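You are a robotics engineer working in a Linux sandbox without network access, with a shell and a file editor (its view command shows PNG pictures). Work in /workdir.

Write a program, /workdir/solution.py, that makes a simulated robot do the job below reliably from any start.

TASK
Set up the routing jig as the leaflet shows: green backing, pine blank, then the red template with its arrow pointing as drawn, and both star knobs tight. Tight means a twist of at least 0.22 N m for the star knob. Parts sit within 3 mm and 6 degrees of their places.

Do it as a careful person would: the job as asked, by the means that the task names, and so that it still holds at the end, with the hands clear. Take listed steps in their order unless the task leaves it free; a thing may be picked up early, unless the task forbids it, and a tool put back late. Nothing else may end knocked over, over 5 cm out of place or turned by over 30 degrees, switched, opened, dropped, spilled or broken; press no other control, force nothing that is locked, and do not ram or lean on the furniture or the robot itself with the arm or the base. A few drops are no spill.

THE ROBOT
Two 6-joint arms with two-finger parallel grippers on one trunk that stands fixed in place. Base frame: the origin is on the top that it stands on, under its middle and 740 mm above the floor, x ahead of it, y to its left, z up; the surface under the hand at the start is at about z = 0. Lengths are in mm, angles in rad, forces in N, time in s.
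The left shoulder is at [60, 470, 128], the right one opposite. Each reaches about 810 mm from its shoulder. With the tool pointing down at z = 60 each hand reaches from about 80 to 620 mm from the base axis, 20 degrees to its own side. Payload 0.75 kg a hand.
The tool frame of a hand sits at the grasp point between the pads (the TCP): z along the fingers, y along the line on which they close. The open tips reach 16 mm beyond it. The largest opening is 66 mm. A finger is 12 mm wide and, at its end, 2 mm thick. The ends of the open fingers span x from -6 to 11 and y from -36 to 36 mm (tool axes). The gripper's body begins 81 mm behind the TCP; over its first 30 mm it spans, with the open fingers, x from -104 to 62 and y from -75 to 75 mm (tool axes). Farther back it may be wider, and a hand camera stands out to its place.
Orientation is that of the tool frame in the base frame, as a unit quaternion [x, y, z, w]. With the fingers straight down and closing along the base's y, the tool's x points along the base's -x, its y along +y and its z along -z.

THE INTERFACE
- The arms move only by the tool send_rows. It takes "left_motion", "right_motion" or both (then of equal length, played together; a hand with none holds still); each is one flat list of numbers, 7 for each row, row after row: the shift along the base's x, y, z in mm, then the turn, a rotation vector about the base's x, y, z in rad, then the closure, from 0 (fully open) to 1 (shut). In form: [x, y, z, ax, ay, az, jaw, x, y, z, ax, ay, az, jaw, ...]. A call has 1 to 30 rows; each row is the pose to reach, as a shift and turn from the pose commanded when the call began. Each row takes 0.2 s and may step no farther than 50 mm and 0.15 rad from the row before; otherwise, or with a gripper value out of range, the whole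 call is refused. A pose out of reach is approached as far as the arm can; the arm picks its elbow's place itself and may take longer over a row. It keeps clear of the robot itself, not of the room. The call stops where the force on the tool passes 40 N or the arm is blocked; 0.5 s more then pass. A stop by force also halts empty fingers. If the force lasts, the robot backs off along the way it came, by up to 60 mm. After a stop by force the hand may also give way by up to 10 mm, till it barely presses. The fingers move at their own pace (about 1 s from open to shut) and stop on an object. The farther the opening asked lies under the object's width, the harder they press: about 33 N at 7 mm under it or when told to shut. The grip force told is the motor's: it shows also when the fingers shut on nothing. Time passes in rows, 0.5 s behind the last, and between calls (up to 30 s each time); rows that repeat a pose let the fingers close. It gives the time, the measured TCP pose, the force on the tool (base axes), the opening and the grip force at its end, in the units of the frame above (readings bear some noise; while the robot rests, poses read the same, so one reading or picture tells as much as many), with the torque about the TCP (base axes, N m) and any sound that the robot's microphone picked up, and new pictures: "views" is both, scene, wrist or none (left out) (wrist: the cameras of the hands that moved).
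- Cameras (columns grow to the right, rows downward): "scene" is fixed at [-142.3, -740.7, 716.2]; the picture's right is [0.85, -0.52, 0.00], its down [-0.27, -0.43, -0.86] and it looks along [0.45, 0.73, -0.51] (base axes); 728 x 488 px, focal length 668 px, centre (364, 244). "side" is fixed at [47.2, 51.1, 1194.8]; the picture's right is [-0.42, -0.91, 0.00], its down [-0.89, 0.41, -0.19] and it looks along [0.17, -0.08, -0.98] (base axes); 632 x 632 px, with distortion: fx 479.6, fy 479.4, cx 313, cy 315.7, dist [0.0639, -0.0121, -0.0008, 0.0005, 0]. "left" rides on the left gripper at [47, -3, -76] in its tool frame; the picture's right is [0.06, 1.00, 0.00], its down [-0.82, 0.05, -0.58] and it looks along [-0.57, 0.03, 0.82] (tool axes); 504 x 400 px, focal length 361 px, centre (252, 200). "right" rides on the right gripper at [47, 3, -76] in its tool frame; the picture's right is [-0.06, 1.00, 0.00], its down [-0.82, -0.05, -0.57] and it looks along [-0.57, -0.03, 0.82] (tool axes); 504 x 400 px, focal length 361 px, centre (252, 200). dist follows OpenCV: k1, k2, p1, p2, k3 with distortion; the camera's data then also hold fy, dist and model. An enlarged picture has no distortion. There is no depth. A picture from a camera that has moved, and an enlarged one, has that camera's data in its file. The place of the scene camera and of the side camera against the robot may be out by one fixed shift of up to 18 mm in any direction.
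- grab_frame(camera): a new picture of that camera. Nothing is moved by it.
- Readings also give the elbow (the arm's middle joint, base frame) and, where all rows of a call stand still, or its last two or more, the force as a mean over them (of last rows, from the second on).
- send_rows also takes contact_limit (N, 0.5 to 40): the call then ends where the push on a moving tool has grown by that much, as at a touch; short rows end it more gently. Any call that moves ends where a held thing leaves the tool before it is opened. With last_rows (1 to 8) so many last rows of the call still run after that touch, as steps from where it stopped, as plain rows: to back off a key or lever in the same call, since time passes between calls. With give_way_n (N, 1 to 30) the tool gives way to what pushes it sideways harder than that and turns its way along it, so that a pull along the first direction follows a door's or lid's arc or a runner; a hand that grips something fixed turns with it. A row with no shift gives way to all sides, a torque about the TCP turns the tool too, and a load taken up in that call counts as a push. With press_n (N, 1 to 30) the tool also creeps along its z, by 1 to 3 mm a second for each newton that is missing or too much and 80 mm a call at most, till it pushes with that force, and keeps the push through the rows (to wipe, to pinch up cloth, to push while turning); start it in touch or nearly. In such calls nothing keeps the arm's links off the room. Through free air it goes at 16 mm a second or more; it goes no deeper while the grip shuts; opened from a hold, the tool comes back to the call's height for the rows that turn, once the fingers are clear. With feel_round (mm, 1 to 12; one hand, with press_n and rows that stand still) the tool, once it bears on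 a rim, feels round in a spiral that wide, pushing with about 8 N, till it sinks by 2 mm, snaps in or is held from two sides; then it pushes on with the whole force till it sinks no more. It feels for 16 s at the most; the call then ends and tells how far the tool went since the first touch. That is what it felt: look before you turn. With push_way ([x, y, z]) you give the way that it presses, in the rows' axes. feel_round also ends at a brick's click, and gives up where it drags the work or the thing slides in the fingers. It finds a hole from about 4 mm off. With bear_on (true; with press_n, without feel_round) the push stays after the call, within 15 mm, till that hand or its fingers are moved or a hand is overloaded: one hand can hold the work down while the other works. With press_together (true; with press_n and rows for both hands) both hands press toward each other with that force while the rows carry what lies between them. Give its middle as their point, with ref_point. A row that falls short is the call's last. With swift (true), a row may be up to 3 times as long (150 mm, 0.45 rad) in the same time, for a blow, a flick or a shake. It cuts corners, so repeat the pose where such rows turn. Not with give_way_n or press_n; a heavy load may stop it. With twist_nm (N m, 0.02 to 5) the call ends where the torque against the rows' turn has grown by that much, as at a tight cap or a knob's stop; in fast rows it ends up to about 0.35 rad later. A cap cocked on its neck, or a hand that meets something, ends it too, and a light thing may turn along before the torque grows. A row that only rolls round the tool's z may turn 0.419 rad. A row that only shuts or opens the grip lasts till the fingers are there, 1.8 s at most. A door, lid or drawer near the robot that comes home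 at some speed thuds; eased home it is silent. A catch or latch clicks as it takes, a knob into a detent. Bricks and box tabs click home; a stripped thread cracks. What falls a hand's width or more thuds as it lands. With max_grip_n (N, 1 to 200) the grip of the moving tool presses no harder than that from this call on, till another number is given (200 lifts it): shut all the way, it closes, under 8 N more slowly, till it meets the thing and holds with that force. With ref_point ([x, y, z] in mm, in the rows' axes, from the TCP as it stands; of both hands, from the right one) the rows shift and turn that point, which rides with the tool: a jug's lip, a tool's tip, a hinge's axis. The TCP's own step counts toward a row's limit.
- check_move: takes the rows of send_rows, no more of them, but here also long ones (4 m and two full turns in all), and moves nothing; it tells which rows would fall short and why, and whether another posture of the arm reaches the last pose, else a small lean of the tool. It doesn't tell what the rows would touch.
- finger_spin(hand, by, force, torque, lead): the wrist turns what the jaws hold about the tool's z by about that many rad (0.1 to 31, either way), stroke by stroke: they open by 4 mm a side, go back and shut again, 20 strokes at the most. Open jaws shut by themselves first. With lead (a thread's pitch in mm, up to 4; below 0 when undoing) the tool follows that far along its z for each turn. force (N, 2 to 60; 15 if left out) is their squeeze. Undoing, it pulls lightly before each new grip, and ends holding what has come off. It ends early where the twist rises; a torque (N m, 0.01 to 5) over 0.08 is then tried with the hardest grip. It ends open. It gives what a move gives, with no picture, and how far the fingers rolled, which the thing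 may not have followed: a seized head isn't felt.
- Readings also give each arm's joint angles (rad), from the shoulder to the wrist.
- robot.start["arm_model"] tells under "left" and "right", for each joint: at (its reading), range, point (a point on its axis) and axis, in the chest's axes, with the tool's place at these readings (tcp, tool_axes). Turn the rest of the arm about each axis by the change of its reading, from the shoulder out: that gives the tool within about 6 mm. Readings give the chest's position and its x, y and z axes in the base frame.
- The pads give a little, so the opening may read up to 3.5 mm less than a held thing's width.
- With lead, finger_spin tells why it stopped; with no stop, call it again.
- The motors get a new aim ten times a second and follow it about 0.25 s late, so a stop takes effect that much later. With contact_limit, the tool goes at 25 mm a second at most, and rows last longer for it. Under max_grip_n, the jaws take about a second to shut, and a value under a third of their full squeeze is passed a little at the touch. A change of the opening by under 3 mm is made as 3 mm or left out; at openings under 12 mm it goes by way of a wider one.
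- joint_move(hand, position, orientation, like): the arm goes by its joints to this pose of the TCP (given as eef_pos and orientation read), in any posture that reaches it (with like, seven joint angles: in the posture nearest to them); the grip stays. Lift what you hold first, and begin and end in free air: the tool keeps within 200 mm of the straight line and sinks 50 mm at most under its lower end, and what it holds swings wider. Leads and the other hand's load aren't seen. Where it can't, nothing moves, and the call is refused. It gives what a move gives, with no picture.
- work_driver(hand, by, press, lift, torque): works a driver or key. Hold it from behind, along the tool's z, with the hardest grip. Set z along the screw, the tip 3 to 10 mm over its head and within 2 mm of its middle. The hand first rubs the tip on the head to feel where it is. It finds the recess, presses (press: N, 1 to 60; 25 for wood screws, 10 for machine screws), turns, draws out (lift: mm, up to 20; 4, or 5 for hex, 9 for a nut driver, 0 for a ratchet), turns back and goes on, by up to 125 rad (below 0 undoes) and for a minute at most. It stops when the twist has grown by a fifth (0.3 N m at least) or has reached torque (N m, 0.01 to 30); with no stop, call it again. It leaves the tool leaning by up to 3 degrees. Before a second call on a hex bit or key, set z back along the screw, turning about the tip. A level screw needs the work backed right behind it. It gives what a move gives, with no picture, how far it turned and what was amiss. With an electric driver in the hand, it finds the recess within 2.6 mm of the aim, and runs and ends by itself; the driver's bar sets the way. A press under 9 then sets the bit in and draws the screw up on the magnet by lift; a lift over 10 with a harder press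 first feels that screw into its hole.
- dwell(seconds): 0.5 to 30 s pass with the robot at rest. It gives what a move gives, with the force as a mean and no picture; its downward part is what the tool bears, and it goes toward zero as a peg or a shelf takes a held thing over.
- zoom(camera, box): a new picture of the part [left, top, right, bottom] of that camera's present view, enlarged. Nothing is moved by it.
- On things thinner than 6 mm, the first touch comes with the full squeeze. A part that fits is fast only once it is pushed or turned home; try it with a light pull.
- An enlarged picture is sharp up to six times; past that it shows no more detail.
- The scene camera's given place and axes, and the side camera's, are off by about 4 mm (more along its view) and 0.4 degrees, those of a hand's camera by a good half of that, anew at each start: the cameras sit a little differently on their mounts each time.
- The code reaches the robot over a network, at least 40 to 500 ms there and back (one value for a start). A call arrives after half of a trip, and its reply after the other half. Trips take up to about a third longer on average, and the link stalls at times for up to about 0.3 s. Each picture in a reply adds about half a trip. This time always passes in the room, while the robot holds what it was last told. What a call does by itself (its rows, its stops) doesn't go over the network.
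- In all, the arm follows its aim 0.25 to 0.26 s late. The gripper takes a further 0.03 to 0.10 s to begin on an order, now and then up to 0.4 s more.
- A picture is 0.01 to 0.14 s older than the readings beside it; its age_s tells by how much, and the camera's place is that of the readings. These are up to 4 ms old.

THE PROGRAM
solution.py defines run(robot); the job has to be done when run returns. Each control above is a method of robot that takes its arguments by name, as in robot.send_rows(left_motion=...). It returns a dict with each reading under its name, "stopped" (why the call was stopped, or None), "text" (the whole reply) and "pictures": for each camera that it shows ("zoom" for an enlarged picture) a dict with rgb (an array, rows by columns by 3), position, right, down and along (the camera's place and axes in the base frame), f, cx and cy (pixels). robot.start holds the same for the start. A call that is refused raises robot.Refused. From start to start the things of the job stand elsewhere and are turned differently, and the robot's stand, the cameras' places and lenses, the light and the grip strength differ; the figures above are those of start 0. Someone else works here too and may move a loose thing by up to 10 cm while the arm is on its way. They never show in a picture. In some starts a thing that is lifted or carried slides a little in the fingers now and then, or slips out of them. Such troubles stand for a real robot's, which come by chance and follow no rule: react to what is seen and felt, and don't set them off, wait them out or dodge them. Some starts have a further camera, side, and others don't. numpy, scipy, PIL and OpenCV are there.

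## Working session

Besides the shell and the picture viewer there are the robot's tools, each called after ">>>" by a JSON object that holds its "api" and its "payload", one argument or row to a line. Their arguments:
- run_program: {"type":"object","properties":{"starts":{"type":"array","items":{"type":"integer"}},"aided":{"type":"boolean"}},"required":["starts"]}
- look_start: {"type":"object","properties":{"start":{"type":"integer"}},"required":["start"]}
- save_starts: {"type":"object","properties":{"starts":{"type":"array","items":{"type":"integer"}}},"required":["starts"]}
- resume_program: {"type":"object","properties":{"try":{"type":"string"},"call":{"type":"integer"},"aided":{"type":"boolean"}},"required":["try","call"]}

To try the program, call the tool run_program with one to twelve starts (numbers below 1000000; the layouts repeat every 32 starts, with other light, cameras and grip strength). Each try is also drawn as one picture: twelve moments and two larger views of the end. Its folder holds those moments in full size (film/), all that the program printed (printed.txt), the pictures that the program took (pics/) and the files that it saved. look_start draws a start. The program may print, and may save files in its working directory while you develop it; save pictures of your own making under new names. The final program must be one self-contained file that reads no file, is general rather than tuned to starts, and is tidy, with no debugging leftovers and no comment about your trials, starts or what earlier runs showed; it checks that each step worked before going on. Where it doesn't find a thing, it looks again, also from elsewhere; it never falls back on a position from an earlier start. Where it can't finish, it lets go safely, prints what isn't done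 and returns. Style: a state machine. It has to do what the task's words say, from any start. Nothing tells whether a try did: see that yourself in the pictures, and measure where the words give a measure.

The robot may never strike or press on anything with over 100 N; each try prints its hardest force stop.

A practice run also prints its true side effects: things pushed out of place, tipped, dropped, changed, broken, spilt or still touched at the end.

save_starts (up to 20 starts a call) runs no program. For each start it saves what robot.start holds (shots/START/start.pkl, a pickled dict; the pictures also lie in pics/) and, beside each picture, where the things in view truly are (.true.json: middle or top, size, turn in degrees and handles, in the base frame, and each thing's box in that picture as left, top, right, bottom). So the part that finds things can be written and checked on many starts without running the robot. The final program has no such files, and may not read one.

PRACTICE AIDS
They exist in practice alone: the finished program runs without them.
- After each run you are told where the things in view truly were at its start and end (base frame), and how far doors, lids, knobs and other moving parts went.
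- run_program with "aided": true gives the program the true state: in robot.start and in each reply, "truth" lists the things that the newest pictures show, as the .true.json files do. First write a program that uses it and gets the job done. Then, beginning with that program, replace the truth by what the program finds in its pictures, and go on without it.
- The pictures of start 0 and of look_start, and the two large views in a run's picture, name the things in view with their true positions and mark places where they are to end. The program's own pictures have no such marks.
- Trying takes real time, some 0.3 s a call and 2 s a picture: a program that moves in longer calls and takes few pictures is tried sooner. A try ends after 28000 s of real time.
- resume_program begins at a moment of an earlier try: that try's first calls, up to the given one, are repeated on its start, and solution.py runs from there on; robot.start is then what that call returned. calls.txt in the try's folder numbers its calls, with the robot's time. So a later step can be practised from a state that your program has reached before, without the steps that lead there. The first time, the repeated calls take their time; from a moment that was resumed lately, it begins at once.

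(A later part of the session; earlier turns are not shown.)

```bash
cd /workdir; wc -l src/*.py; cat src/70_job.py
```

```text
   106 src/10_geom.py
   289 src/20_arm.py
   289 src/30_view.py
   170 src/40_things.py
   137 src/50_find.py
   169 src/55_detect.py
   425 src/60_plan.py
   556 src/70_job.py
  2141 total

# ----------------------------------------------------------------------------
# The job, as a state machine.
# ----------------------------------------------------------------------------

class Step:
    """One part's place on the base, and four heights over it: where the part hangs clear, where it
    enters its close fit, where it surely is inside that fit, and where the fingers let it go."""

    def __init__(self, name, kind, goal, heights):
        self.name, self.kind, self.goal = name, kind, goal
        self.hover, self.entry, self.inside, self.release = heights
        self.thing = None       # the part, once it is in the jig to stay
        self.done = False


PEG_DEPTH = 14.0


def leaflet_steps():
    """The leaflet's steps in their order. The template's arrow points right when the fence is at the back."""
    right = rot_z(-math.pi / 2)
    sides = ("left", "right")
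    return ([Step("fence", FENCE, pose([38.4, 0, 24], right), (26, 11, 4, 0.5))]
            + [Step(side + " peg", PEG, pose([*hole, 40 - PEG_DEPTH]), (27, PEG_DEPTH, 8, 0.5))
               for side, hole in zip(sides, PEG_HOLES)]
            + [Step("backing", BACKING, pose([-0.4, 0, 12], right), (66, 28, 25, 21.5)),
               Step("blank", BLANK, pose([-0.4, 0, 31], right), (54, 16, 8, 4)),
               Step("template", TEMPLATE, pose([0, 0, 39], right), (38, 26, 10, 1.5))]
            + [Step(side + " collar", COLLAR, pose([*stud, 49]), (30, 18, 11, 1)) for side, stud in zip(sides, STUDS)]
            + [Step(side + " knob", KNOB, pose([*stud, 73]), (20, 10, 8.4, 7)) for side, stud in zip(sides, STUDS)])


# Poses for the first look round: the TCP, then yaw, pitch and roll in degrees.
SURVEY = {
    "left": [((260, 300, 300), -20, 0, 0), ((380, 470, 300), 150, 25, 0), ((330, 260, 230), 80, 5, 0),
             ((300, 330, 220), -100, 0, 0), ((400, 330, 290), -170, 20, 0), ((190, 190, 310), -170, 20, 0),
             ((260, 110, 290), -100, 5, 0)],
    "right": [((400, -130, 280), -110, 25, 0), ((230, -20, 230), 10, 0, 20), ((230, -130, 270), 60, 0, 0),
              ((300, -30, 220), 115, -10, 0), ((380, -70, 240), 170, 10, 0)]}
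# Poses over the base, in its frame, from which the left arm is calibrated where it has to be exact.
CLOSE_LOOKS = [((38, 0, 85), 180), ((-35, 45, 85), -90), ((0, 80, 115), 0), ((0, -80, 95), 90)]
PARKED = {"left": pose([300, 450, 290], tool_axes(0)), "right": pose([290, -370, 310], tool_axes(0))}
PARTS = (TEMPLATE, BACKING, BLANK, FENCE, PEG, COLLAR, KNOB)
FLOORS = (0, 19, 38, 57)    # the heights at which a stray part may have come to rest
SLIDE_IN = (BACKING, BLANK)     # these go down between the fence and the pegs, with no hole to find
DRIFT = 1.5         # how far a hand that presses down drifts away from its shoulder
STROKE = 5.75       # rad: the wrist's range of roll
TWIST = 0.38        # N m beyond the wrist's own friction: well over what counts as tight
PATIENCE = 16       # so many troubles are worked round before the job is given up; a step done halves them

State = enum.Enum("State", "SURVEY CHOOSE SEARCH APPROACH DRAG GRASP CARRY INSERT TIGHTEN STOW SET_DOWN "
                           "CHECK RECOVER FINISH END")


class Job:
    def __init__(self, robot):
        self.robot = robot
        self.arms = self.left, self.right = Arm(robot, "left"), Arm(robot, "right")
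        self.state, self.steps = State.SURVEY, leaflet_steps()
        self.calibration = self.bench = self.step = self.plan = None
        self.held = None        # the pose of the held thing in the tool's frame
        self.missing = None     # a thing that is not where it was thought to be
        self.working = None     # the arm that is not parked
        self.bumped = False     # whether the last stop came from running into something
        self.troubles = 0

    def run(self):
        while self.state is not State.END:
            snapshot(self)
            try:
                self.state = getattr(self, self.state.name.lower())()
            except Exception as stop:       # whatever has gone wrong, the hand is brought clear
                print("Stopped:", stop)
                note("STOPPED", stop)
                self.bumped = "force" in str(stop) or "block" in str(stop)
                self.troubles += 5 if self.bumped or not isinstance(stop, Stopped) else 1
                self.state = State.RECOVER if self.troubles < 2 * PATIENCE else State.FINISH

    # --- Moving and looking

    def go(self, arm, tool, opening=None):
        """Bring a hand to a pose through the air, with the other arm out of the way."""
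        if self.working not in (None, arm):
            self.park()
        self.working = arm
        load = None if self.held is None else apply(self.held, self.plan.thing.kind.points)
        solids = self.bench.solids(*([] if load is None else [self.plan.thing]))
        arm.travel(route(arm, tool, solids, max(arm.width, opening or 0), load), opening)

    def park(self):
        self.go(self.working, PARKED[self.working.side], FULL_OPENING)
        self.working = None

    def align(self, arm, tool, points, within, deep=3.0, tries=8):
        """Go to a pose, again and again, till the points lie close enough to their places or the hand touches."""
        for count in range(tries):
            ease = 1 + count / tries
            if arm.miss(tool, points) < within * ease and abs(arm.tool[2, 3] - tool[2, 3]) < deep * ease:
                break
            arm.line(tool, 12)
            if np.linalg.norm(arm.force) > 20:
                if np.linalg.norm((arm.tool - tool)[:3, 3]) > 4.5:
                    raise Stopped("something blocks the hand")
                arm.line(raised(arm.tool, 2))
                break
        note("align", count, np.round(arm.tool[:3, 3] - tool[:3, 3], 2), round(arm.miss(tool, points), 2), np.round(arm.force))

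    @staticmethod
    def look(arm):
        return View(arm, arm.picture(), arm.q, arm.width)

    def look_at(self, point, distance, heading=None, slant=False):
        """A list with one view of a point, or none if no hand gets one."""
        def effort(arm):
            return np.linalg.norm(point - arm.chain.shoulder) - 150 * (arm is self.working)

        for arm in sorted(self.arms, key=effort):
            tool = viewpoint(arm, point, distance, self.bench.solids(), heading, slant)
            if tool is not None:
                self.go(arm, tool, FULL_OPENING)
                return [self.look(arm)]
        return []

    def look_round(self, point, distance, count):
        """Views of a point from several sides."""
        views = self.look_at(point, distance)
        first = yaw_of(views[0].tool) + math.pi if views else 0.0
        for turn in range(1, count):
            views += self.look_at(point, distance, first + turn * 2 * math.pi / count, slant=True)
        return views

    def tour(self, arm):
        """Take pictures from all of an arm's survey poses, and learn its camera from them."""
        shots = []
        for place, *angles in SURVEY[arm.side]:
            tool = pose(place, tool_axes(*np.radians(angles)))
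            if arm.joints_for(tool, 0.0) is None:
                continue
            if self.bench:
                self.go(arm, tool, FULL_OPENING)
            else:
                arm.travel([arm.joints_for(tool, 0.0)], FULL_OPENING)
            shots.append((arm.picture(), arm.q))
        return learn_camera(arm, shots)

    # --- What is known of the things

    def wanted(self, kind):
        return sum(step.kind is kind and not step.thing for step in self.steps)

    def take_stock(self, kind, views, floors):
        """Note the loose things of a kind that the views show, in place of those thought to be there."""
        wanted = self.wanted(kind)
        fits = detect(kind, views, self.bench, floors, floors is FLOORS)[:wanted] if wanted and views else []
        found = [Thing(kind, level(kind, fit.pose)) for fit in fits]
        for old in self.bench.loose(kind):
            self.bench.things.remove(old)
            if len(found) < wanted and all(np.linalg.norm(old.middle - new.middle) > 15 for new in found):
                found.append(old)
        self.bench.things += found
        note("stock", kind.name, [(np.round(t.middle, 1), round(lean_of(t.pose) * 57.3)) for t in found], [(round(f.support, 2), round(f.merit)) for f in fits])

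    def add_fixture(self, kind, place):
        self.bench.things.append(Thing(kind, place, loose=False))

    def give_up_for_lost(self):
        self.missing = self.plan.thing
        self.bench.things.remove(self.missing)
        self.troubles += 1
        return State.SEARCH

    def holding(self):
        return self.plan.grasp.width - 5 < self.plan.arm.width < self.plan.grasp.width + 3

    def measure_held(self, doubt=0.25):
        """Find how the thing sits in the fingers, which fix its middle plane: as before, or slid."""
        if not self.holding():
            raise Stopped(f"the {self.plan.thing.kind.name} has left the fingers")
        kind, view = self.plan.thing.kind, self.look(self.plan.arm)
        carry = carried(inverse(self.held) @ pose(PAD))
        spin = 6 if kind is KNOB else 0.7
        spreads = [spread_of(doubt, 0.3, doubt, 0.3, doubt, spin * doubt + 0.1), spread_of(3, 0.5, 2.5, 1, 4, spin),
                   spread_of(8, 0.7, 5, 4, 12, spin)]
        best = None
        for spread in spreads:
            fit = Fit(kind, view.tool @ self.held, carry @ spread @ carry.T, [view], tries=60, widest=50)
            note("held", np.round(six_of(inverse(view.tool) @ fit.pose @ inverse(self.held)) * [1, 1, 1, 57.3, 57.3, 57.3], 2),
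                 "s%.2f n%.2f m%.1f" % (fit.support, fit.seen, fit.merit), "w", view.arm.width)
            if best is None or fit.merit > best.merit + 1.5:
                best = fit
        keep(view, kind, best.pose)
        if best.support > 0.5:
            self.held = inverse(view.tool) @ best.pose

    def tool_for(self, target):
        """The tool's pose that brings the held thing to a target; a round thing may have any spin."""
        if self.plan.thing.kind.round:
            spin = (target @ self.plan.grasp.tool)[:3, :3] @ self.held[:3, :3]
            axis = np.cross(spin[:, 2], target[:3, 2])
            target = pose(target[:3, 3], rot_of(unit(axis) * math.asin(min(np.linalg.norm(axis), 1))) @ spin)
        return target @ inverse(self.held)

    def in_place(self, views, slack):
        """Whether the views show the present step's part in its place. Taller parts may hide its edges."""
        kind, goal = self.step.kind, self.calibration.base @ self.step.goal
        taller = [apply(step.thing.pose, hull) for step in self.steps
                  if step.done and step.goal[2, 3] > self.step.goal[2, 3] + 3 for hull in step.kind.hulls]
        spins = (0, 20, 40) if kind is KNOB else (0,)
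        fit = max((Fit(kind, goal @ pose(rotation=rot_z(rad(spin))), spread_of(1, 1, 4, 2, 2, 4 * len(spins) - 3),
                       views, taller, tries=60) for spin in spins), key=lambda fit: fit.merit)
        note("placed", self.step.name, np.round(apply(inverse(goal) @ fit.pose, kind.middle) - kind.middle, 2), "%.1f deg s%.2f n%.2f" % (lean_of(inverse(goal) @ fit.pose) * 57.3, fit.support, fit.seen))
        keep(views[-1], kind, fit.pose)
        return fit.support > 0.55 - slack / 20 and self.at_goal(with_pins_right(kind, fit, views).pose, slack)

    def at_goal(self, place, slack):
        """Whether a measured pose is the present step's goal, with some slack for the doubt in the measurement."""
        kind, back = self.step.kind, inverse(self.calibration.base @ self.step.goal)
        shift = apply(back @ place, kind.middle) - kind.middle
        turn = lean_of(place) if kind.round else min(np.linalg.norm(vector_of((back @ like)[:3, :3]))
                                                     for like in alike(kind, place))
        return np.hypot(*shift[:2]) < 2.8 + slack / 2 and abs(shift[2]) < 3 + slack and turn < rad(6 + slack)

    def tick_off(self, thing):
        thing.pose, thing.loose = self.calibration.base @ self.step.goal, False
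        self.step.thing, self.step.done = thing, True
        self.troubles //= 2
        return State.CHOOSE

    # --- The states

    def survey(self):
        """Raise both hands, look round, calibrate on the base, and find all parts."""
        self.bench = None
        for arm in (self.right, self.left):
            self.working, tool, shoulder = arm, arm.tool, arm.chain.shoulder
            out = (tool[:3, 3] - shoulder) * [1, 1, 0]
            up = pose(shoulder * [1, 1, 0] + out * min(1, 400 / np.linalg.norm(out)) + UP * 300, tool[:3, :3])
            stops = [arm.joints_for(stop, 0.0) for stop in (up, PARKED[arm.side])]
            arm.travel([q for q in stops if q is not None], FULL_OPENING)
            arm.learn_play()
        views = self.tour(self.left)
        self.calibration = Calibration(self.arms, rough_base(views)[1])
        self.calibration.learn(views)
        if len(self.calibration.sightings) < 2:
            raise Stopped("the base is not to be seen")
        self.bench = Bench(self.calibration)
        self.add_fixture(LEAFLET, find_leaflet(self.calibration.base, views).pose)
        for place, yaw in CLOSE_LOOKS:
            tool = self.calibration.base @ pose(place, tool_axes(rad(yaw)))
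            q = self.left.joints_for(tool)
            if q is not None and min(clearances(self.left, q, FULL_OPENING, self.bench.solids())) > 5:
                self.go(self.left, tool)
                views.append(self.look(self.left))
        self.calibration.learn(views)
        more = self.tour(self.right)
        self.calibration.learn(more)
        views += more
        self.bench.things[0].pose = find_leaflet(self.calibration.base, views).pose
        for fit in detect(HOLDER, views, self.bench, [0])[:1]:
            self.add_fixture(HOLDER, level(HOLDER, fit.pose))
        for kind in PARTS:
            self.take_stock(kind, views, [REST.height if kind is TEMPLATE else 0])
        for thing in self.bench.loose(TEMPLATE):
            self.add_fixture(REST, raised(thing.pose, -TEMPLATE.height))
        note("calib", np.round(self.calibration.base[:2, 3], 1), len(self.calibration.sightings), self.left.play * 1e3, self.right.play * 1e3, self.left.offset, self.right.offset)
        return State.CHOOSE

    def choose(self):
        """Plan the first step that is still to do."""
        self.step = next((step for step in self.steps if not step.done), None)
        if self.step is None or self.troubles > PATIENCE:
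            return State.FINISH
        if self.step.thing:
            return State.APPROACH
        things = self.bench.loose(self.step.kind)
        for thing in things:
            if self.step.kind is not KNOB and self.at_goal(thing.pose, 2):
                return self.tick_off(thing)
        planners = [Planner(self.bench, thing, self.step) for thing in things]
        plans = [planner.plan() for planner in planners]
        if not any(plans):
            plans = [planner.make_room() for planner in planners]
        if not any(plans):
            plans = [Planner(self.bench, thing, self.step, brush=3.5).plan() for thing in things]
        if not any(plans):
            self.troubles += 3
            return State.SEARCH
        self.plan = min(filter(None, plans), key=lambda plan: plan.cost)
        self.plan.thing.pose = self.plan.seen_as
        note("plan", self.plan.arm.side, round(self.plan.cost, 2), self.plan.installs, np.round(self.plan.seen_as[:3, 3]),
             np.round(self.plan.grasp.tool[:3, 3], 1), np.round(self.plan.target[:3, 3]))
        return State.APPROACH

    def search(self):
        """Look for a part: first round where it was last, then all over the bench."""
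        missing, self.missing = self.missing, None
        kind = missing.kind if missing else self.step.kind
        if missing:
            known = len(self.bench.loose(kind))
            self.take_stock(kind, self.look_round(missing.middle * [1, 1, 0], 310, 2), FLOORS)
            if len(self.bench.loose(kind)) > known:
                return State.CHOOSE
        points = [thing.middle for thing in self.bench.loose(kind)]
        points += [np.array([x, y, 0.0]) for column, x in enumerate((170, 340, 510))
                   for y in range(-140, 600, 175)[::(-1) ** column]]
        views = [view for point in points for view in self.look_at(point, 340, 2.4 * self.troubles)]
        for other in sorted(PARTS, key=lambda other: other is kind):
            self.take_stock(other, views, FLOORS if other is kind else [REST.height if other is TEMPLATE else 0])
        return State.CHOOSE

    def approach(self):
        """Hover over the part and measure it from near by."""
        plan, kind = self.plan, self.plan.thing.kind
        self.go(plan.arm, plan.thing.pose @ plan.grasp.entry @ pose(-UP * APPROACH), FULL_OPENING)
        view, plumb = self.look(plan.arm), np.abs(plan.thing.pose[2, :3]) > 0.99995
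        on_bench = plumb.any() and plan.thing.middle[2] < 21
        shifts, turns = np.where(plumb & on_bench, 0.8, 2), np.where(~plumb & on_bench, 0.7, 2.5)
        spread = spread_of(*shifts, *turns[:2], 12 if kind is KNOB else turns[2])
        fit = Fit(kind, plan.thing.pose, spread, [view], tries=40)
        note("near", np.round(six_of(inverse(plan.thing.pose) @ fit.pose) * [1, 1, 1, 57.3, 57.3, 57.3], 2), "s%.2f n%.2f" % (fit.support, fit.seen))
        keep(view, kind, fit.pose)
        if (turned := with_pins_right(kind, fit, [view])) is not fit:
            plan.thing.pose = turned.pose
            self.troubles += 1
            return State.CHOOSE
        if fit.support > 0.5:
            plan.thing.pose = level(kind, fit.pose) if kind.round and plumb.any() else fit.pose
        elif not self.step.thing:
            return self.give_up_for_lost()
        if self.step.thing:
            return State.TIGHTEN
        if plan.arm.joints_for(plan.thing.pose @ plan.grasp.entry, 0.0) is None:
            self.troubles += 1
            return State.CHOOSE
        return State.DRAG if plan.drags else State.GRASP

    def drag(self):
        """Press the fingertips on the part and draw it to where it can be taken."""
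        plan, arm = self.plan, self.plan.arm
        tool, shift = plan.thing.pose @ plan.grasp.tool, (plan.target - plan.seen_as)[:3, 3]
        arm.line(raised(tool, 5), 12, opening=plan.grasp.opening)
        self.align(arm, raised(tool, 1), [PAD], 2, 1.5, 3)
        before = arm.tool
        arm.wipe(shift, 5)
        moved = (arm.tool - before)[:3, 3] * [1, 1, 0]
        note("dragged", shift, moved, arm.force)
        arm.line(raised(arm.tool, APPROACH), 12)
        plan.thing.pose = shifted(plan.thing.pose, moved)
        return self.give_up_for_lost()

    def grasp(self):
        """Lower the fingers round the part, shut them and lift it."""
        plan, arm = self.plan, self.plan.arm
        tool = plan.thing.pose @ plan.grasp.entry
        depth = max(16 - apply(inverse(plan.grasp.entry), plan.thing.kind.hulls[0])[:, 2].min(), 0)
        ready = tool @ pose(-UP * min(depth + 5, 25))
        arm.line(ready, 12, opening=plan.grasp.opening)
        self.align(arm, ready, [PAD], 1.2, 4, 3)
        self.align(arm, tool, [PAD], 1.0, 1.4, 5)
        arm.grip(0)
        note("shut", arm.width, np.round(six_of(inverse(tool) @ arm.tool) * [1, 1, 1, 57.3, 57.3, 57.3], 2))
        if not self.holding():
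            raise Stopped(f"the fingers did not shut on the {plan.thing.kind.name}")
        self.held = pose((inverse(arm.tool) @ tool)[:3, 3] * [1, 0, 1]) @ inverse(plan.grasp.tool)
        arm.line(raised(arm.tool, 16), 6, rest=0, relax=False)
        arm.line(raised(tool, 40))
        self.measure_held(0.6)
        return State.CARRY

    def carry(self):
        """Bring the part over its target."""
        plan = self.plan
        self.go(plan.arm, self.tool_for(raised(plan.target, self.step.hover if plan.installs else 25)))
        return State.INSERT if plan.installs else State.SET_DOWN

    def insert(self):
        """Line the part up with its place and bring it in; if it will not go, try again a little to the side."""
        plan, arm, step, kind = self.plan, self.left, self.step, self.step.kind
        out = unit((plan.target[:3, 3] - arm.chain.shoulder) * [1, 1, 0])
        for attempt, aside in enumerate((0, -1.5, 1.5, 0)):
            if kind is KNOB:
                arm.roll(arm.roll_left - STROKE, 0)
                plan.target = pose(plan.target[:3, 3], rot_z(yaw_of(arm.tool @ inverse(plan.grasp.tool))))
            self.measure_held()
            tool = self.tool_for(plan.target)
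            if kind not in SLIDE_IN:
                tool = shifted(tool, np.cross(UP, out) * aside - out * (0.5 if kind is KNOB else DRIFT))
            ends = apply(self.held, [[x * kind.size[0] * (not kind.round), 0, -kind.height] for x in (-0.4, 0.4)])
            if step.hover - step.entry > 25:
                self.align(arm, raised(tool, step.hover - 6), ends, 0.9)
            self.align(arm, raised(tool, step.entry + 3), ends, 0.45)
            if kind is KNOB and self.start_thread(tool, attempt):
                plan.thing.pose, plan.thing.loose, step.thing = arm.tool @ self.held, False, plan.thing
                self.held = None
                return State.TIGHTEN
            if kind is not KNOB and self.seat(tool, attempt):
                self.let_go(step.hover - step.release + 15)
                return State.CHECK
            arm.line(raised(arm.tool, step.hover - (arm.tool - tool)[2, 3]))
        self.troubles += 2
        return State.STOW

    def lower(self, tool, height):
        """Push down to a height over a pose, and tell how high over that pose the hand has come to rest."""
        self.left.line(raised(tool, height), 3, pressing=True)
        note("down", height, np.round(self.left.tool[:3, 3] - tool[:3, 3], 2), np.round(self.left.force))
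        return (self.left.tool - tool)[2, 3]

    def seat(self, tool, attempt):
        """Lower the held part into its fit, feeling for the way if need be. Tell whether it went in."""
        arm, step = self.left, self.step
        halfway = max(step.release, step.entry - 8)
        if step.kind not in SLIDE_IN or self.lower(tool, halfway) > halfway + 3:
            arm.feel(4 + attempt, 8)
        if step.kind in SLIDE_IN and step.release + 2 < (arm.tool - tool)[2, 3] < step.entry - 4:
            self.lower(tool, step.release)
        self.measure_held()
        off = inverse(self.plan.target) @ arm.tool @ self.held
        note("reached", np.round(six_of(off) * [1, 1, 1, 57.3, 57.3, 57.3], 2), np.round(arm.force))
        return off[2, 3] < step.inside

    def start_thread(self, tool, attempt):
        """Press the knob on its stud and turn it once. Tell by a light pull whether the thread has taken."""
        arm, step = self.left, self.step
        if attempt or self.lower(tool, step.entry - 8) > step.inside:
            arm.feel(4, 7)
        arm.roll(arm.roll_left, 0)
        pressed = arm.tool
        for lift in (2, 5, 8, 11, 14):
            arm.line(raised(pressed, lift), 3, pressing=True)
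            note("pull", np.round(pressed[:3, 3] - tool[:3, 3], 2), np.round(arm.tool[:3, 3] - pressed[:3, 3], 2), np.round(arm.force))
            if (arm.tool - pressed)[2, 3] > 3:
                return False
            if arm.force[2] < -7:
                break
        arm.line(pressed, 3, pressing=True)
        return self.holding()

    def tighten(self):
        """Turn the knob down stroke by stroke; where it resists, twist on in small steps till it is tight."""
        arm, knob, grasp = self.left, self.plan.thing, self.plan.grasp
        place, flat = raised(self.plan.target, 2.5)[:3, 3], math.pi / 3
        idle, most = [], 0.0

        def spun_like_hand():
            return pose(place, rot_z(yaw_of(arm.tool @ inverse(grasp.tool))))

        arm.grip(grasp.opening)
        self.align(arm, raised(spun_like_hand() @ grasp.tool, max(arm.tool[2, 3] - place[2] - 4, 0)), [PAD], 2, 3, 3)
        for _ in range(16):
            askew = wrap(yaw_of(spun_like_hand()) - yaw_of(knob.pose), flat)
            arm.roll(askew - (STROKE - arm.roll_left + askew) // flat * flat, grasp.opening)
            self.align(arm, spun_like_hand() @ grasp.tool, [PAD], 1.8, 2.5, 3)
            resisted = arm.roll(arm.roll_left, 0, twist_nm=0.15)
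            if arm.width < grasp.width - 5:
                self.step.thing = None
                self.let_go(APPROACH)
                return self.give_up_for_lost()
            if resisted:
                for _ in range(int(min(arm.roll_left, 1.3) / 0.12)):
                    arm.roll(0.12, 0, 0.06)
                    most = max(most, arm.twist - np.median(idle or [0.1]))
                    note("twist", arm.twist, arm.width, most)
                    if most > TWIST:
                        break
            else:
                idle.append(arm.twist)
            note("stroke", round(arm.q[5], 2), arm.twist, arm.width, np.round(arm.tool[:3, 3] - place, 1), np.round(arm.force))
            knob.pose = spun_like_hand()
            if most > TWIST:
                break
        if most < 0.75 * TWIST:
            self.troubles += PATIENCE // 2
            raise Stopped(f"the {self.step.name} does not get tight")
        self.let_go(40)
        return State.CHECK

    def let_go(self, height):
        arm = self.plan.arm
        if self.held is not None:
            self.plan.thing.pose, self.held = arm.tool @ self.held, None
        arm.grip(self.plan.grasp.opening)
        arm.line(arm.tool @ pose(-UP * height), 12)

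    def stow(self):
        """Find a free spot for the held part, to take it afresh from there."""
        plan = Planner(self.bench, self.plan.thing, self.step).put_away(self.plan.arm, self.plan.grasp)
        if plan is None:
            return State.FINISH
        self.plan = plan
        return State.CARRY

    def set_down(self):
        """Stand the part on a free spot, to take it again with another grasp or the other hand."""
        plan, arm = self.plan, self.plan.arm
        self.measure_held()
        tool = self.tool_for(plan.target)
        self.align(arm, raised(tool, 5), [PAD], 3, 2.5, 3)
        for depth in (1.5, 4):
            if arm.tool[2, 3] > tool[2, 3] + 0.7 and arm.force[2] < 5:
                arm.line(raised(tool, -depth), 3)
        note("set", np.round(arm.tool[:3, 3] - tool[:3, 3], 2), np.round(arm.force))
        self.let_go(APPROACH)
        plan.thing.pose = level(plan.thing.kind, plan.thing.pose)
        return State.CHOOSE

    def check(self):
        """See that the part lies in its place; if in doubt, look from other sides as well."""
        self.plan.thing.pose = self.plan.target
        self.left.grip(FULL_OPENING)
        views = [self.look(self.left)]
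        if self.in_place(views, 0.5) or self.in_place(views + self.look_round(self.plan.thing.middle, 190, 2), 2):
            return self.tick_off(self.plan.thing)
        print(f"The {self.step.name} is not in its place.")
        return State.FINISH if self.step.thing else self.give_up_for_lost()

    def recover(self):
        """After a stop or a lost part: get clear, and take up the work where it stands."""
        arm = self.working
        if self.held is not None:
            arm.grip(0)
            if self.holding():
                arm.line(raised(arm.tool, 25))
                return State.STOW if self.plan.installs and self.troubles % 2 == 0 else State.CARRY
            self.plan.thing.pose, self.held = arm.tool @ self.held, None
            arm.line(raised(arm.tool, 30))
            self.robot.dwell(seconds=3)     # what has fallen may still roll
            over_place = np.linalg.norm((self.plan.thing.pose - self.plan.target)[:2, 3]) < 8
            if self.plan.installs and over_place and self.step.kind is not KNOB:
                return State.CHECK
            return self.give_up_for_lost()
        if arm and arm.tool[2, 3] < 160:
            arm.grip(max(arm.opening, self.plan.grasp.opening if self.plan else FULL_OPENING))
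            arm.line(arm.tool @ pose(-UP * APPROACH))
        if not (self.bench and self.step):
            return State.SURVEY
        return State.SEARCH if self.bumped else State.CHOOSE

    def finish(self):
        """Let go of what is still held, low over what is under it; bring the hand clear; tell what is not done."""
        try:
            if self.held is not None:
                self.working.touch_down()
                self.let_go(APPROACH)
            if self.working and self.bench:
                self.park()
        except Exception as stop:
            print("Stopped:", stop)
        undone = [step.name for step in self.steps if not step.done]
        print("Not done: " + ", ".join(undone) if undone else "The jig is set up.")
        return State.END


def run(robot):
    Job(robot).run()
```

```bash
cd /workdir; cat src/20_arm.py
```

```text
# ----------------------------------------------------------------------------
# The arm: kinematics, and moves that allow for its sag and friction.
# ----------------------------------------------------------------------------

JOINTS = [0, 1, 3, 4, 5, 6]
SOFTNESS = np.array([10.5, 5.2, 4.9, 12.5, 5.2, 0]) / 1000     # rad by which each joint gives for one N m
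FULL_OPENING = 66.0
HEADINGS = (-1.13, 1.325)   # beyond these readings of the first joint the robot's own guard halts the arm


class Stopped(Exception):
    """A move ended early: the arm met something, or its load left the fingers."""


class Chain:
    """Closed-form kinematics of one arm, with the sizes that the robot tells."""

    def __init__(self, model, chest):
        points = np.array(model["point"]) + chest
        self.shoulder = points[1]
        self.sign = math.copysign(1, model["axis"][0][2])
        self.upper = np.linalg.norm(points[3] - points[1])
        self.fore = np.linalg.norm(points[5] - points[3])
        self.hand = np.linalg.norm(np.array(model["tcp"]) + chest - points[5])
        upper = rot_z(-self.sign * model["at"][0]) @ (points[3] - points[1])
        self.crank = math.atan2(upper[0], upper[2]) - model["at"][1]
        self.limits = np.array(model["range"])[JOINTS]

    def links(self, q):
        """The elbow, the wrist and the tool's pose."""
        s = self.sign
        turn = rot_z(s * q[0])
        elbow = self.shoulder + turn @ rot_y(q[1] + self.crank)[:, 2] * self.upper
        fore = turn @ rot_y(q[1] + q[2])
        wrist = elbow + fore[:, 2] * self.fore
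        axes = fore @ rot_z(s * q[3]) @ rot_y(q[4]) @ rot_z(s * q[5])
        return elbow, wrist, pose(wrist + axes[:, 2] * self.hand, axes)

    def forward(self, q):
        return self.links(q)[2]

    def slope(self, q):
        """How the tool shifts and turns, in its own frame, for a small turn of each joint (the columns)."""
        back = inverse(self.forward(q))
        return np.array([six_of(back @ self.forward(q + step)) for step in np.eye(6) * 1e-4]).T / 1e-4

    def solve(self, tool):
        """The joint angles of a tool pose, or None where the arm is too short."""
        s = self.sign
        w = tool[:3, 3] - tool[:3, 2] * self.hand - self.shoulder
        heading, out = math.atan2(w[1], w[0]), math.hypot(w[0], w[1])
        cosine = (w @ w - self.upper ** 2 - self.fore ** 2) / (2 * self.upper * self.fore)
        if abs(cosine) > 1:
            return None
        bend = math.acos(cosine)
        upper = math.atan2(out, w[2]) - math.atan2(
            self.fore * math.sin(bend), self.upper + self.fore * cosine)
        r = (rot_z(heading) @ rot_y(upper + bend)).T @ tool[:3, :3]
        return np.array([s * heading, upper - self.crank, bend + self.crank,
                         s * math.atan2(r[1, 2], r[0, 2]), math.acos(np.clip(r[2, 2], -1, 1)),
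                         s * math.atan2(r[2, 1], -r[2, 0])])

    def sag(self, q):
        """How far the arm's own weight draws each joint from its command."""
        elbow, wrist, tool = self.links(q)
        out = rot_z(self.sign * q[0])[:, 0]
        hand = tool[:3, 3] - 125 * tool[:3, 2] - 15 * tool[:3, 0]
        beyond_elbow = ((wrist - elbow) / 2 + hand - elbow) @ out
        beyond_shoulder = beyond_elbow + 2.8 * (elbow - self.shoulder) @ out
        return np.array([0, 2.2e-5 * beyond_shoulder, 2.2e-5 * beyond_elbow, 0, 0, 0])


class Arm:
    """One arm. Its methods take and give true poses, not those that the motors read."""

    def __init__(self, robot, side):
        self.robot, self.side = robot, side
        self.chain = Chain(robot.start["arm_model"][side], np.array(robot.start["chest position"]))
        self.offset = np.zeros(6)       # true joint angles less the readings
        self.play = np.array([4.0, 10.0, 8.0, 2.5, 2.0, 6.0]) / 1000
        self.wind = np.zeros(6)         # how far each command leads its joint
        self.caution = 4.0              # the room kept from where the robot's guard steps in
        self.opening = FULL_OPENING
        self.grey = np.zeros(3)         # the bench's colour in this hand's camera
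        self.read(robot.start)
        self.mount = inverse(self.tool) @ told_pose(robot.start["pictures"][side])
        self.first_mount = self.mount   # the camera's pose in the tool's frame, before calibration

    def read(self, reply):
        """Take in a reply. The joint angles are coarse and the told axes noisy: blend them."""
        q = np.array(reply[self.side + "_joint angles"])[JOINTS]
        told = pose(reply[self.side + "_eef_pos"],
                    Rotation.from_quat(reply[self.side + "_orientation"]).as_matrix())
        back, slope = inverse(self.chain.forward(q)), self.chain.slope(q)
        weight = 1 / np.array([0.12, 0.12, 0.12, 0.002, 0.002, 0.002])
        self.q = q + np.linalg.lstsq(np.vstack([slope * weight[:, None], np.eye(6) / 0.0007]),
                                     np.r_[six_of(back @ told) * weight, np.zeros(6)], rcond=None)[0]
        self.reply = reply
        self.width = reply[self.side + "_grip_width"]
        self.force = np.array(reply[self.side + "_force"])
        self.twist = reply[self.side + "_wrist_torque"][2]

    @property
    def tool(self):
        return self.chain.forward(self.q + self.offset)

    def joints_for(self, tool, margin=0.06):
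        """The readings at which the tool truly has this pose; None if out of range."""
        q = self.chain.solve(tool)
        if q is None:
            return None
        q = q - self.offset
        low, high = self.chain.limits.T
        awkward = (q[2] - self.chain.crank < 0.25 or q[4] < 0.25 or abs(q[3]) > 1.7
                   or not HEADINGS[0] + margin / 5 < q[0] < HEADINGS[1] - margin / 5)
        return None if awkward or (q < low + margin).any() or (q > high - margin).any() else q

    @property
    def command(self):
        return self.chain.forward(self.q + self.wind - self.chain.sag(self.q))

    def may_go(self, tool, opening):
        """Whether the robot's guard lets the hand come down to this pose, and a little beyond."""
        ways = [(middle - tool[:3, 3]) * [1, 1, 0] for middle in (self.chain.shoulder, np.zeros(3))]
        close = [way for way, reach in zip(ways, (260, 170)) if np.linalg.norm(way) < reach]
        if not close:
            return True
        goal = self.joints_for(shifted(tool, self.caution * (unit(close[0]) - UP)), 0.0)
        if goal is None:
            return False
        first, rows = self.command, []
        clear = self.joints_for(pose(self.chain.shoulder * [1, 1, 0] + [330, 0, 250], tool_axes(0)), 0.0)
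        clear[[0, 5]] = goal[[0, 5]]
        for q in self.swing(self.q, clear, 120.0) + self.swing(clear, goal, 60.0):
            aim = self.chain.forward(q)
            rows += [*(aim - first)[:3, 3], *vector_of(aim[:3, :3] @ first[:3, :3].T), 1 - opening / FULL_OPENING]
        reply = self.robot.check_move(**{self.side + "_motion": [float(v) for v in rows]})
        return "fall short" not in reply["text"]

    def send(self, aims, opening, **options):
        """Run through commanded poses, and tell what stopped the arm, if anything."""
        first, jaw = self.command, float(np.clip(1 - opening / FULL_OPENING, 0, 1))
        self.opening = opening
        for start in range(0, len(aims), 30):
            rows = [float(value) for aim in aims[start:start + 30]
                    for value in (*(aim - first)[:3, 3], *vector_of(aim[:3, :3] @ first[:3, :3].T), jaw)]
            try:
                self.read(self.robot.send_rows(**{self.side + "_motion": rows, "views": "none", **options}))
            except self.robot.Refused as refusal:
                raise Stopped(refusal)
            if self.reply["stopped"] or "out of reach" in self.reply["text"]:
                self.wind = self.chain.sag(self.q)
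                self.caution += 3 * ("robot's body" in self.reply["text"])
                return self.reply["stopped"] or "out of reach"
            first = aims[start:start + 30][-1]
        return None

    def follow(self, path, opening=None, rest=1, relax=True, pressing=False):
        """Run through a list of joint readings, each joint's command leading it by its friction.

        With relax, a last row takes that lead back, so that the joints do not creep on.
        With pressing, the hand may be held back by what it touches.
        """
        previous, wind, commands = self.q, self.wind, []
        for q in path:
            wind = np.clip(wind + self.play * (q - previous) / 0.0005, -self.play, self.play)
            commands.append(q + wind - self.chain.sag(q))
            previous = q
        commands += commands[-1:] * rest + [commands[-1] - wind] * relax
        aims = [self.command]
        for command in commands:
            last, aim = aims[-1], self.chain.forward(command)
            shift, turn = aim[:3, 3] - last[:3, 3], vector_of(last[:3, :3].T @ aim[:3, :3])
            parts = math.ceil(max(np.linalg.norm(shift) / 48, np.linalg.norm(turn) / 0.145, 1))
            aims += [pose(last[:3, 3] + shift * t, last[:3, :3] @ rot_of(turn * t))
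                     for t in np.arange(1, parts + 1) / parts]
        stop = self.send(aims[1:], self.opening if opening is None else opening)
        if stop:
            raise Stopped(stop)
        lead = wind + previous - self.q
        self.wind = (lead if pressing else np.clip(lead, -self.play, self.play)) - wind * relax

    def press(self, aims, force, **options):
        """Run through commanded poses while pressing down. The robot shifts the command
        by itself to do so; the load on the joints tells afterwards where it has left it."""
        stop = self.send(aims, self.opening, press_n=force, push_way=[0, 0, -1], **options)
        note("press", (stop or "")[30:80], self.reply["text"].split("first touch")[-1][:22].strip(), np.round(self.force))
        if not stop:
            back = self.tool[:3, :3].T
            load = np.r_[back @ self.force / 1000, back @ self.reply[self.side + "_wrist_torque"]]
            self.wind = -SOFTNESS * (load @ self.chain.slope(self.q))

    def feel(self, width, force):
        """Press down, feel round for a hole, and push on till the hand sinks no more."""
        self.press([self.command], force, feel_round=width)

    def wipe(self, shift, force):
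        """Press down on what is under the fingertips, and keep pressing along a shift."""
        count = math.ceil(np.linalg.norm(shift) / 5)
        shares = np.r_[0, 0, 0, np.arange(1, count + 1) / count, 1]
        self.press([shifted(self.command, shift * share) for share in shares], force)

    def touch_down(self):
        """Sink straight down till the hand or its load bears on something."""
        drops = np.arange(10, self.tool[2, 3] + 10, 10)
        self.send([raised(self.command, -drop) for drop in drops], self.opening, contact_limit=8)

    def roll(self, angle, opening, step=0.41, **options):
        """Set the fingers, then turn the hand about its own axis. Tell whether a twist ended the turn."""
        count, commanded = int(abs(angle) / step) + 1, self.q + self.wind
        stop = self.send([self.command @ pose(rotation=rot_z(angle * row / count))
                          for row in range(opening == self.opening, count + 1)], opening, **options)
        if stop and "torque" not in stop:
            raise Stopped(stop)
        if not stop:
            self.wind = np.r_[(commanded - self.q)[:5], math.copysign(self.play[5], self.chain.sign * angle)]
        return bool(stop)

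    @property
    def roll_left(self):
        """How far the hand can still turn about its own axis, clockwise as seen from the wrist."""
        return self.chain.limits[5, 1] - 0.15 - self.chain.sign * self.q[5]

    def learn_play(self):
        """Rock all joints to and fro to learn how far friction lets each one trail."""
        middle, swing = self.q, np.array([1, -1, -1, 1, 1, 1]) * 0.02
        misses = []
        for way in (1, -1, 1, -1):
            goal = middle + way * swing
            self.follow([self.q + (goal - self.q) * t for t in (1 / 3, 2 / 3, 1)], relax=False)
            misses.append((goal - self.q) * np.sign(way * swing))
        before = self.play
        self.play = np.clip(before + np.mean(misses[1:], axis=0) / 2, 0.0005, 0.03)
        self.wind = -np.sign(swing) * self.play

    def swing(self, start, goal, step=40.0):
        """The joint readings along a way that swings round the shoulder."""
        chain, ends = self.chain, []
        for q in (start, goal):
            m, back = chain.forward(q), rot_z(-chain.sign * q[0])
            ends.append((back @ (m[:3, 3] - chain.shoulder), back @ m[:3, :3] @ rot_z(-chain.sign * q[5])))
        lean, change = vector_of(ends[0][1].T @ ends[1][1]), goal - start
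        length = math.hypot(change[0] * max(ends[0][0][0], ends[1][0][0]), np.linalg.norm(ends[1][0] - ends[0][0]))
        turn = math.hypot(change[0] - change[5], np.linalg.norm(lean))
        count = math.ceil(max(length, turn * 320, 1) / step)
        path = []
        for t in np.arange(1, count + 1) / count:
            q = start + t * change
            heading = rot_z(chain.sign * q[0])
            between = chain.solve(pose(chain.shoulder + heading @ (ends[0][0] * (1 - t) + ends[1][0] * t),
                                       heading @ ends[0][1] @ rot_of(lean * t) @ rot_z(chain.sign * q[5])))
            if between is not None:
                between[5] = q[5] + wrap(between[5] - q[5])
            path.append(q if between is None else between)
        return path

    def travel(self, stops, opening=None):
        """Go through free air by way of some joint readings."""
        path, start = [], self.q
        for goal in stops:
            path += self.swing(start, goal) + [goal]
            start = goal
        self.follow(path, opening, rest=0)

    def line(self, tool, speed=15.0, **options):
        """Move straight to a pose, by at most speed mm a row."""
        start = self.tool
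        shift, turn = tool[:3, 3] - start[:3, 3], vector_of(start[:3, :3].T @ tool[:3, :3])
        count = min(24, math.ceil(max(np.linalg.norm(shift) / speed, np.linalg.norm(turn) / 0.08, 1)))
        path = [self.chain.solve(pose(start[:3, 3] + shift * t, start[:3, :3] @ rot_of(turn * t)))
                for t in np.arange(1, count + 1) / count]
        self.follow([q - self.offset for q in path if q is not None] or [self.q], **options)

    def miss(self, tool, points):
        """How far points that ride with the tool lie sideways from their places at this pose."""
        return np.linalg.norm((apply(self.tool, points) - apply(tool, points))[:, :2], axis=1).max()

    def grip(self, opening):
        self.follow([self.q], opening, rest=2, relax=False)

    def picture(self):
        return self.robot.grab_frame(camera=self.side)["pictures"][self.side]


def told_pose(picture):
    u, _, vt = np.linalg.svd(np.array([picture[k] for k in ("right", "down", "along")]).T)
    return pose(picture["position"], u @ vt)
```

```bash
cd /workdir; cat src/55_detect.py; ls; ls -d tries/* runs/* 2>/dev/null | tail -20
```

```text
# ----------------------------------------------------------------------------
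# Finding the loose things: guesses from colour, each then tried by its edges.
# ----------------------------------------------------------------------------

RESTING = spread_of(3, 3, 2, 1.5, 1.5, 3)
LEANING = spread_of(4, 4, 6, 6, 6, 4)


def blobs(view, mask, height, least, most):
    """The pixels of each blob whose size, at this height, lies between two areas in square mm."""
    count, labels, stats, middles = cv2.connectedComponentsWithStats((mask & (view.free > 0)).astype(np.uint8))
    for i in range(1, count):
        away = np.linalg.norm(view.at_height(middles[i], height) - view.pose[:3, 3])
        if away < 650 and least < stats[i, cv2.CC_STAT_AREA] * (away / view.f) ** 2 < most:
            yield np.argwhere(labels == i)[:, ::-1].astype(float)


def leaning_peg(middle, heading, lean):
    """The pose of a peg whose top leans toward a heading."""
    turn = rot_z(heading) @ rot_y(lean)
    return pose(middle - turn @ PEG.middle, turn)


def peg_guesses(view, floor):
    """A peg may stand, lie, stand askew, or lean on an edge with either end."""
    for pixels in blobs(view, brass(view.tint(view.rgb)) > 0.5, floor + 15, 70, 900):
        standing = pose(view.at_height(pixels.mean(0), floor + 20) + UP * 20)
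        yield standing, spread_of(2, 2, 1.5, 2, 2, 1)
        yield standing, spread_of(8, 8, 3, 20, 20, 1)
        ground = view.at_height(pixels, floor + 6)
        x, y, _ = np.linalg.eigh(np.cov(ground.T))[1][:, -1]
        yield leaning_peg(ground.mean(0), math.atan2(y, x), math.pi / 2), spread_of(1.5, 2, 2, 6, 2, 1)
        for heading in (math.atan2(y, x), math.atan2(-y, -x))[:2 * (floor == 0)]:
            yield leaning_peg(view.at_height(pixels.mean(0), 16), heading, rad(55)), spread_of(5, 6, 3, 16, 10, 1)


def knob_guesses(view, floor):
    tint = view.tint(view.rgb)
    for pixels in blobs(view, tint[..., 2] - np.maximum(tint[..., 1], 0) * 0.5 > 0.25, floor + 24, 35, 220):
        for yaw in (0, rad(20), rad(40)):
            yield pose(view.at_height(pixels.mean(0), floor + 24), rot_z(yaw)), spread_of(1.5, 1.5, 1.5, 2, 2, 10)


def collar_guesses(view, floor):
    tint = view.tint(view.rgb)
    size = int(30 * view.f / view.pose[2, 3]) | 1
    light = cv2.morphologyEx(tint[..., 0].astype(np.float32), cv2.MORPH_TOPHAT, np.ones((size, size)))
    mask = cv2.morphologyEx(((light > 0.3) & (dull(tint) > 0.5)).astype(np.uint8), cv2.MORPH_OPEN, np.ones((3, 3)))
    for pixels in blobs(view, mask > 0, floor + 10, 130, 620):
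        yield pose(view.at_height(pixels.mean(0), floor + 10)), spread_of(2.5, 2.5, 1.5, 2, 2, 1)


def fallen_guesses(kind, views, solids, floor):
    """Guesses for a knob or a collar on its face or on its rim: spots that stand out, tried in many attitudes."""
    def value(view):
        tint = view.tint(view.rgb).astype(np.float32)
        light, grey = tint[..., 0] * (-1 if kind is KNOB else 1), dull(tint)
        detail = np.abs(light - cv2.GaussianBlur(light, (0, 0), 2.5))       # a shadow has none
        return (np.clip(light, -0.3, 0.7) * grey / 2
                + np.clip(8 * detail - 0.1, 0, 0.7) * cv2.erode(grey, np.ones((7, 7))))

    side, spots = 0.95 * kind.size[0], []
    for view in views:
        for score, place, _ in best_rectangles(overhead([view], floor + 12, value)[0], side, side, [0.0], 6, 8):
            middle = np.r_[place, floor + 12]
            if score > 0.16 and 8 < solids.distance(middle[None])[0] < 19 and not solids.hide(view.pose[:3, 3], middle):
                spots.append((score, place, view))
    spots.sort(key=lambda spot: -spot[0])
    apart = [spot for i, spot in enumerate(spots) if all(math.dist(spot[1], other[1]) > 12 for other in spots[:i])]
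    attitudes = ((180, 60, 20), (90, 360, 30), (64, 360, 30)) if kind is KNOB else ((90, 180, 30),)
    for _, place, view in apart[:4]:
        fits = [Fit(kind, kind.resting(rot_z(rad(heading)) @ rot_x(rad(lean)), place, floor),
                    spread_of(5, 5, 1.5, 2, 2, 10) if lean == 180 else spread_of(5, 3, 5, 4, 12, 4), [view], tries=60)
                for lean, span, step in attitudes for heading in range(0, span, step)]
        yield max(fits, key=lambda fit: fit.merit).pose, spread_of(2, 2, 2, 3, 3, 3)


def bar_guesses(kind, views, top, width):
    """Guesses for a long thing whose upper face is about so high and so wide."""
    def value(view):
        tint = view.tint(view.rgb)
        if kind is FENCE:
            return np.clip(tint[..., 0], -0.4, 0.7) * dull(tint) - 0.3 * (1 - dull(tint))
        return kind.likeness(tint) - 0.3

    image, yaws = overhead(views, top, value)[0], np.radians(np.arange(0, 180, 4))
    for _, place, yaw in best_rectangles(image, kind.size[0], width, yaws, 6 if kind is FENCE else 3):
        for turn in (0, math.pi)[:1 + (kind is TEMPLATE)]:
            yield pose([*place, top], rot_z(yaw + turn))


def guesses(kind, views, solids, floor, fallen):
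    """Poses and spreads to try, for a thing that rests on a surface at this height."""
    if kind.round:
        finder = {PEG: peg_guesses, KNOB: knob_guesses, COLLAR: collar_guesses}[kind]
        usual = [guess for view in views for guess in finder(view, floor)]
        return usual + list(fallen_guesses(kind, views, solids, floor) if fallen and kind is not PEG else [])
    _, width, height = kind.size
    if kind is FENCE:
        turns = [pose([0, 12 * way, -10], rot_x(-way * math.pi / 2)) for way in (1, -1)]
        turns += [pose([0, 0, -20], rot_x(math.pi))] * fallen
        return ([(place, spread_of(3, 3, 5, 3, 3, 3)) for place in bar_guesses(kind, views, floor + 39, width)]
                + [(place @ turn, spread_of(3, 2, 3, 2, 3, 2))
                   for place in bar_guesses(kind, views, floor + width, width) for turn in turns])
    flat = [(place, LEANING if floor else RESTING) for place in bar_guesses(kind, views, floor + height, width)]
    if not fallen or floor or kind is TEMPLATE:
        return flat
    on_edge = pose([0, -height / 2, -width / 2], rot_x(math.pi / 2))
    return flat + [(place @ on_edge, spread_of(4, 2, 6, 2, 4, 2)) for place in bar_guesses(kind, views, width, height)]


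def facing_views(kind, place, views, solids):
    """The nearest of the views that see a place."""
    middle = apply(place, kind.middle)
    ends = apply(place, kind.middle + np.outer([-0.4, 0, 0.4], [kind.size[0], 0, 0]))
    good = [view for view in views
            if view.shows(view.project(ends)).any() and not solids.hide(view.pose[:3, 3], middle + UP * 4)]
    return sorted(good, key=lambda view: np.linalg.norm(view.pose[:3, 3] - middle))[:4]


def with_pins_right(kind, fit, views):
    """The fence looks much the same with its pins on the other side: turn the fit over if they show there."""
    if kind is not FENCE:
        return fit
    same, other = (Fit(kind, fit.pose @ turn, spread_of(1, 1, 1, 1, 1, 1), views, tries=40)
                   for turn in (np.eye(4), pose([0, 0, -24], rot_x(math.pi))))
    return other if other.support > 0.6 and other.merit > same.merit + 1.5 else fit


def detect(kind, views, bench, floors, fallen=False):
    """The places where a loose thing of a kind shows in the views, the surest first."""
    solids = bench.solids(*bench.loose(kind), fixed_only=not fallen)
    others = [thing for thing in bench.things if thing.kind is not HOLDER and thing not in bench.loose(kind)]
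    neighbours = Solids([(thing.pose, thing.kind.solids) for thing in others])
    twins = [thing.middle for thing in others if thing.kind is kind]

    def possible(place, seeing):
        """A thing is not inside another, does not float, and is not its twin in the jig seen at a wrong depth."""
        middle, points = apply(place, kind.middle), apply(place, kind.points)
        if fallen and (solids.distance(points).min() > 7 or neighbours.distance(points).min() < -4):
            return False
        eyes = [view.pose[:3, 3] for view in seeing]
        return solids.distance(middle[None])[0] > 1 and not any(
            all(np.linalg.norm(np.cross(unit(middle - eye), twin - eye)) < 8 for eye in eyes) for twin in twins)

    tried, fits = [], []
    for place, spread in (guess for floor in floors for guess in guesses(kind, views, solids, floor, fallen)):
        if any(np.array_equal(spread, other_spread) and np.abs(place - other)[:3, 3].max() < 4
               and np.abs(place - other)[:3, :3].max() < 0.15 for other, other_spread in tried):
            continue
        tried.append((place, spread))
        seeing = facing_views(kind, place, views, solids)
        fit = Fit(kind, place, spread, seeing) if seeing else None
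        if fit and fit.support > 0.55 and fit.seen > 0.4 and fit.merit > 5 and possible(fit.pose, seeing):
            fits.append(fit)
    found = []
    for fit in sorted(fits, key=lambda fit: -fit.merit):
        taken = Solids([(other.pose, kind.solids) for other in found]) if found else None
        if not taken or taken.distance(apply(fit.pose, [kind.middle]))[0] > kind.size[1] / 4:
            found.append(with_pins_right(kind, fit, facing_views(kind, fit.pose, views, solids)) if fallen else fit)
    return found


def find_leaflet(base, views):
    """The leaflet stands behind the base and leans back; it may stand to either side."""
    fits = [Fit(LEAFLET, base @ pose([155, y, -13.5], rot_y(rad(-60.7))) @ pose([148.5, 0, 0]),
                spread_of(4, 15, 8, 2, 0.5, 1.5), views) for y in range(-120, 121, 30)]
    return max(fits, key=lambda fit: fit.merit)
dev
out.txt
pics
runs
shots
solution.py
src
start0
tmp
runs/035_start212
runs/035_start213
runs/035_start214
runs/035_start215
runs/036_start195
runs/037_start206
runs/038_start216
runs/038_start217
runs/038_start218
runs/038_start219
runs/038_start220
runs/038_start221
runs/038_start222
runs/038_start223
runs/038_start224
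runs/038_start225
runs/038_start226
runs/038_start227
runs/039_start218
runs/040_start217
```

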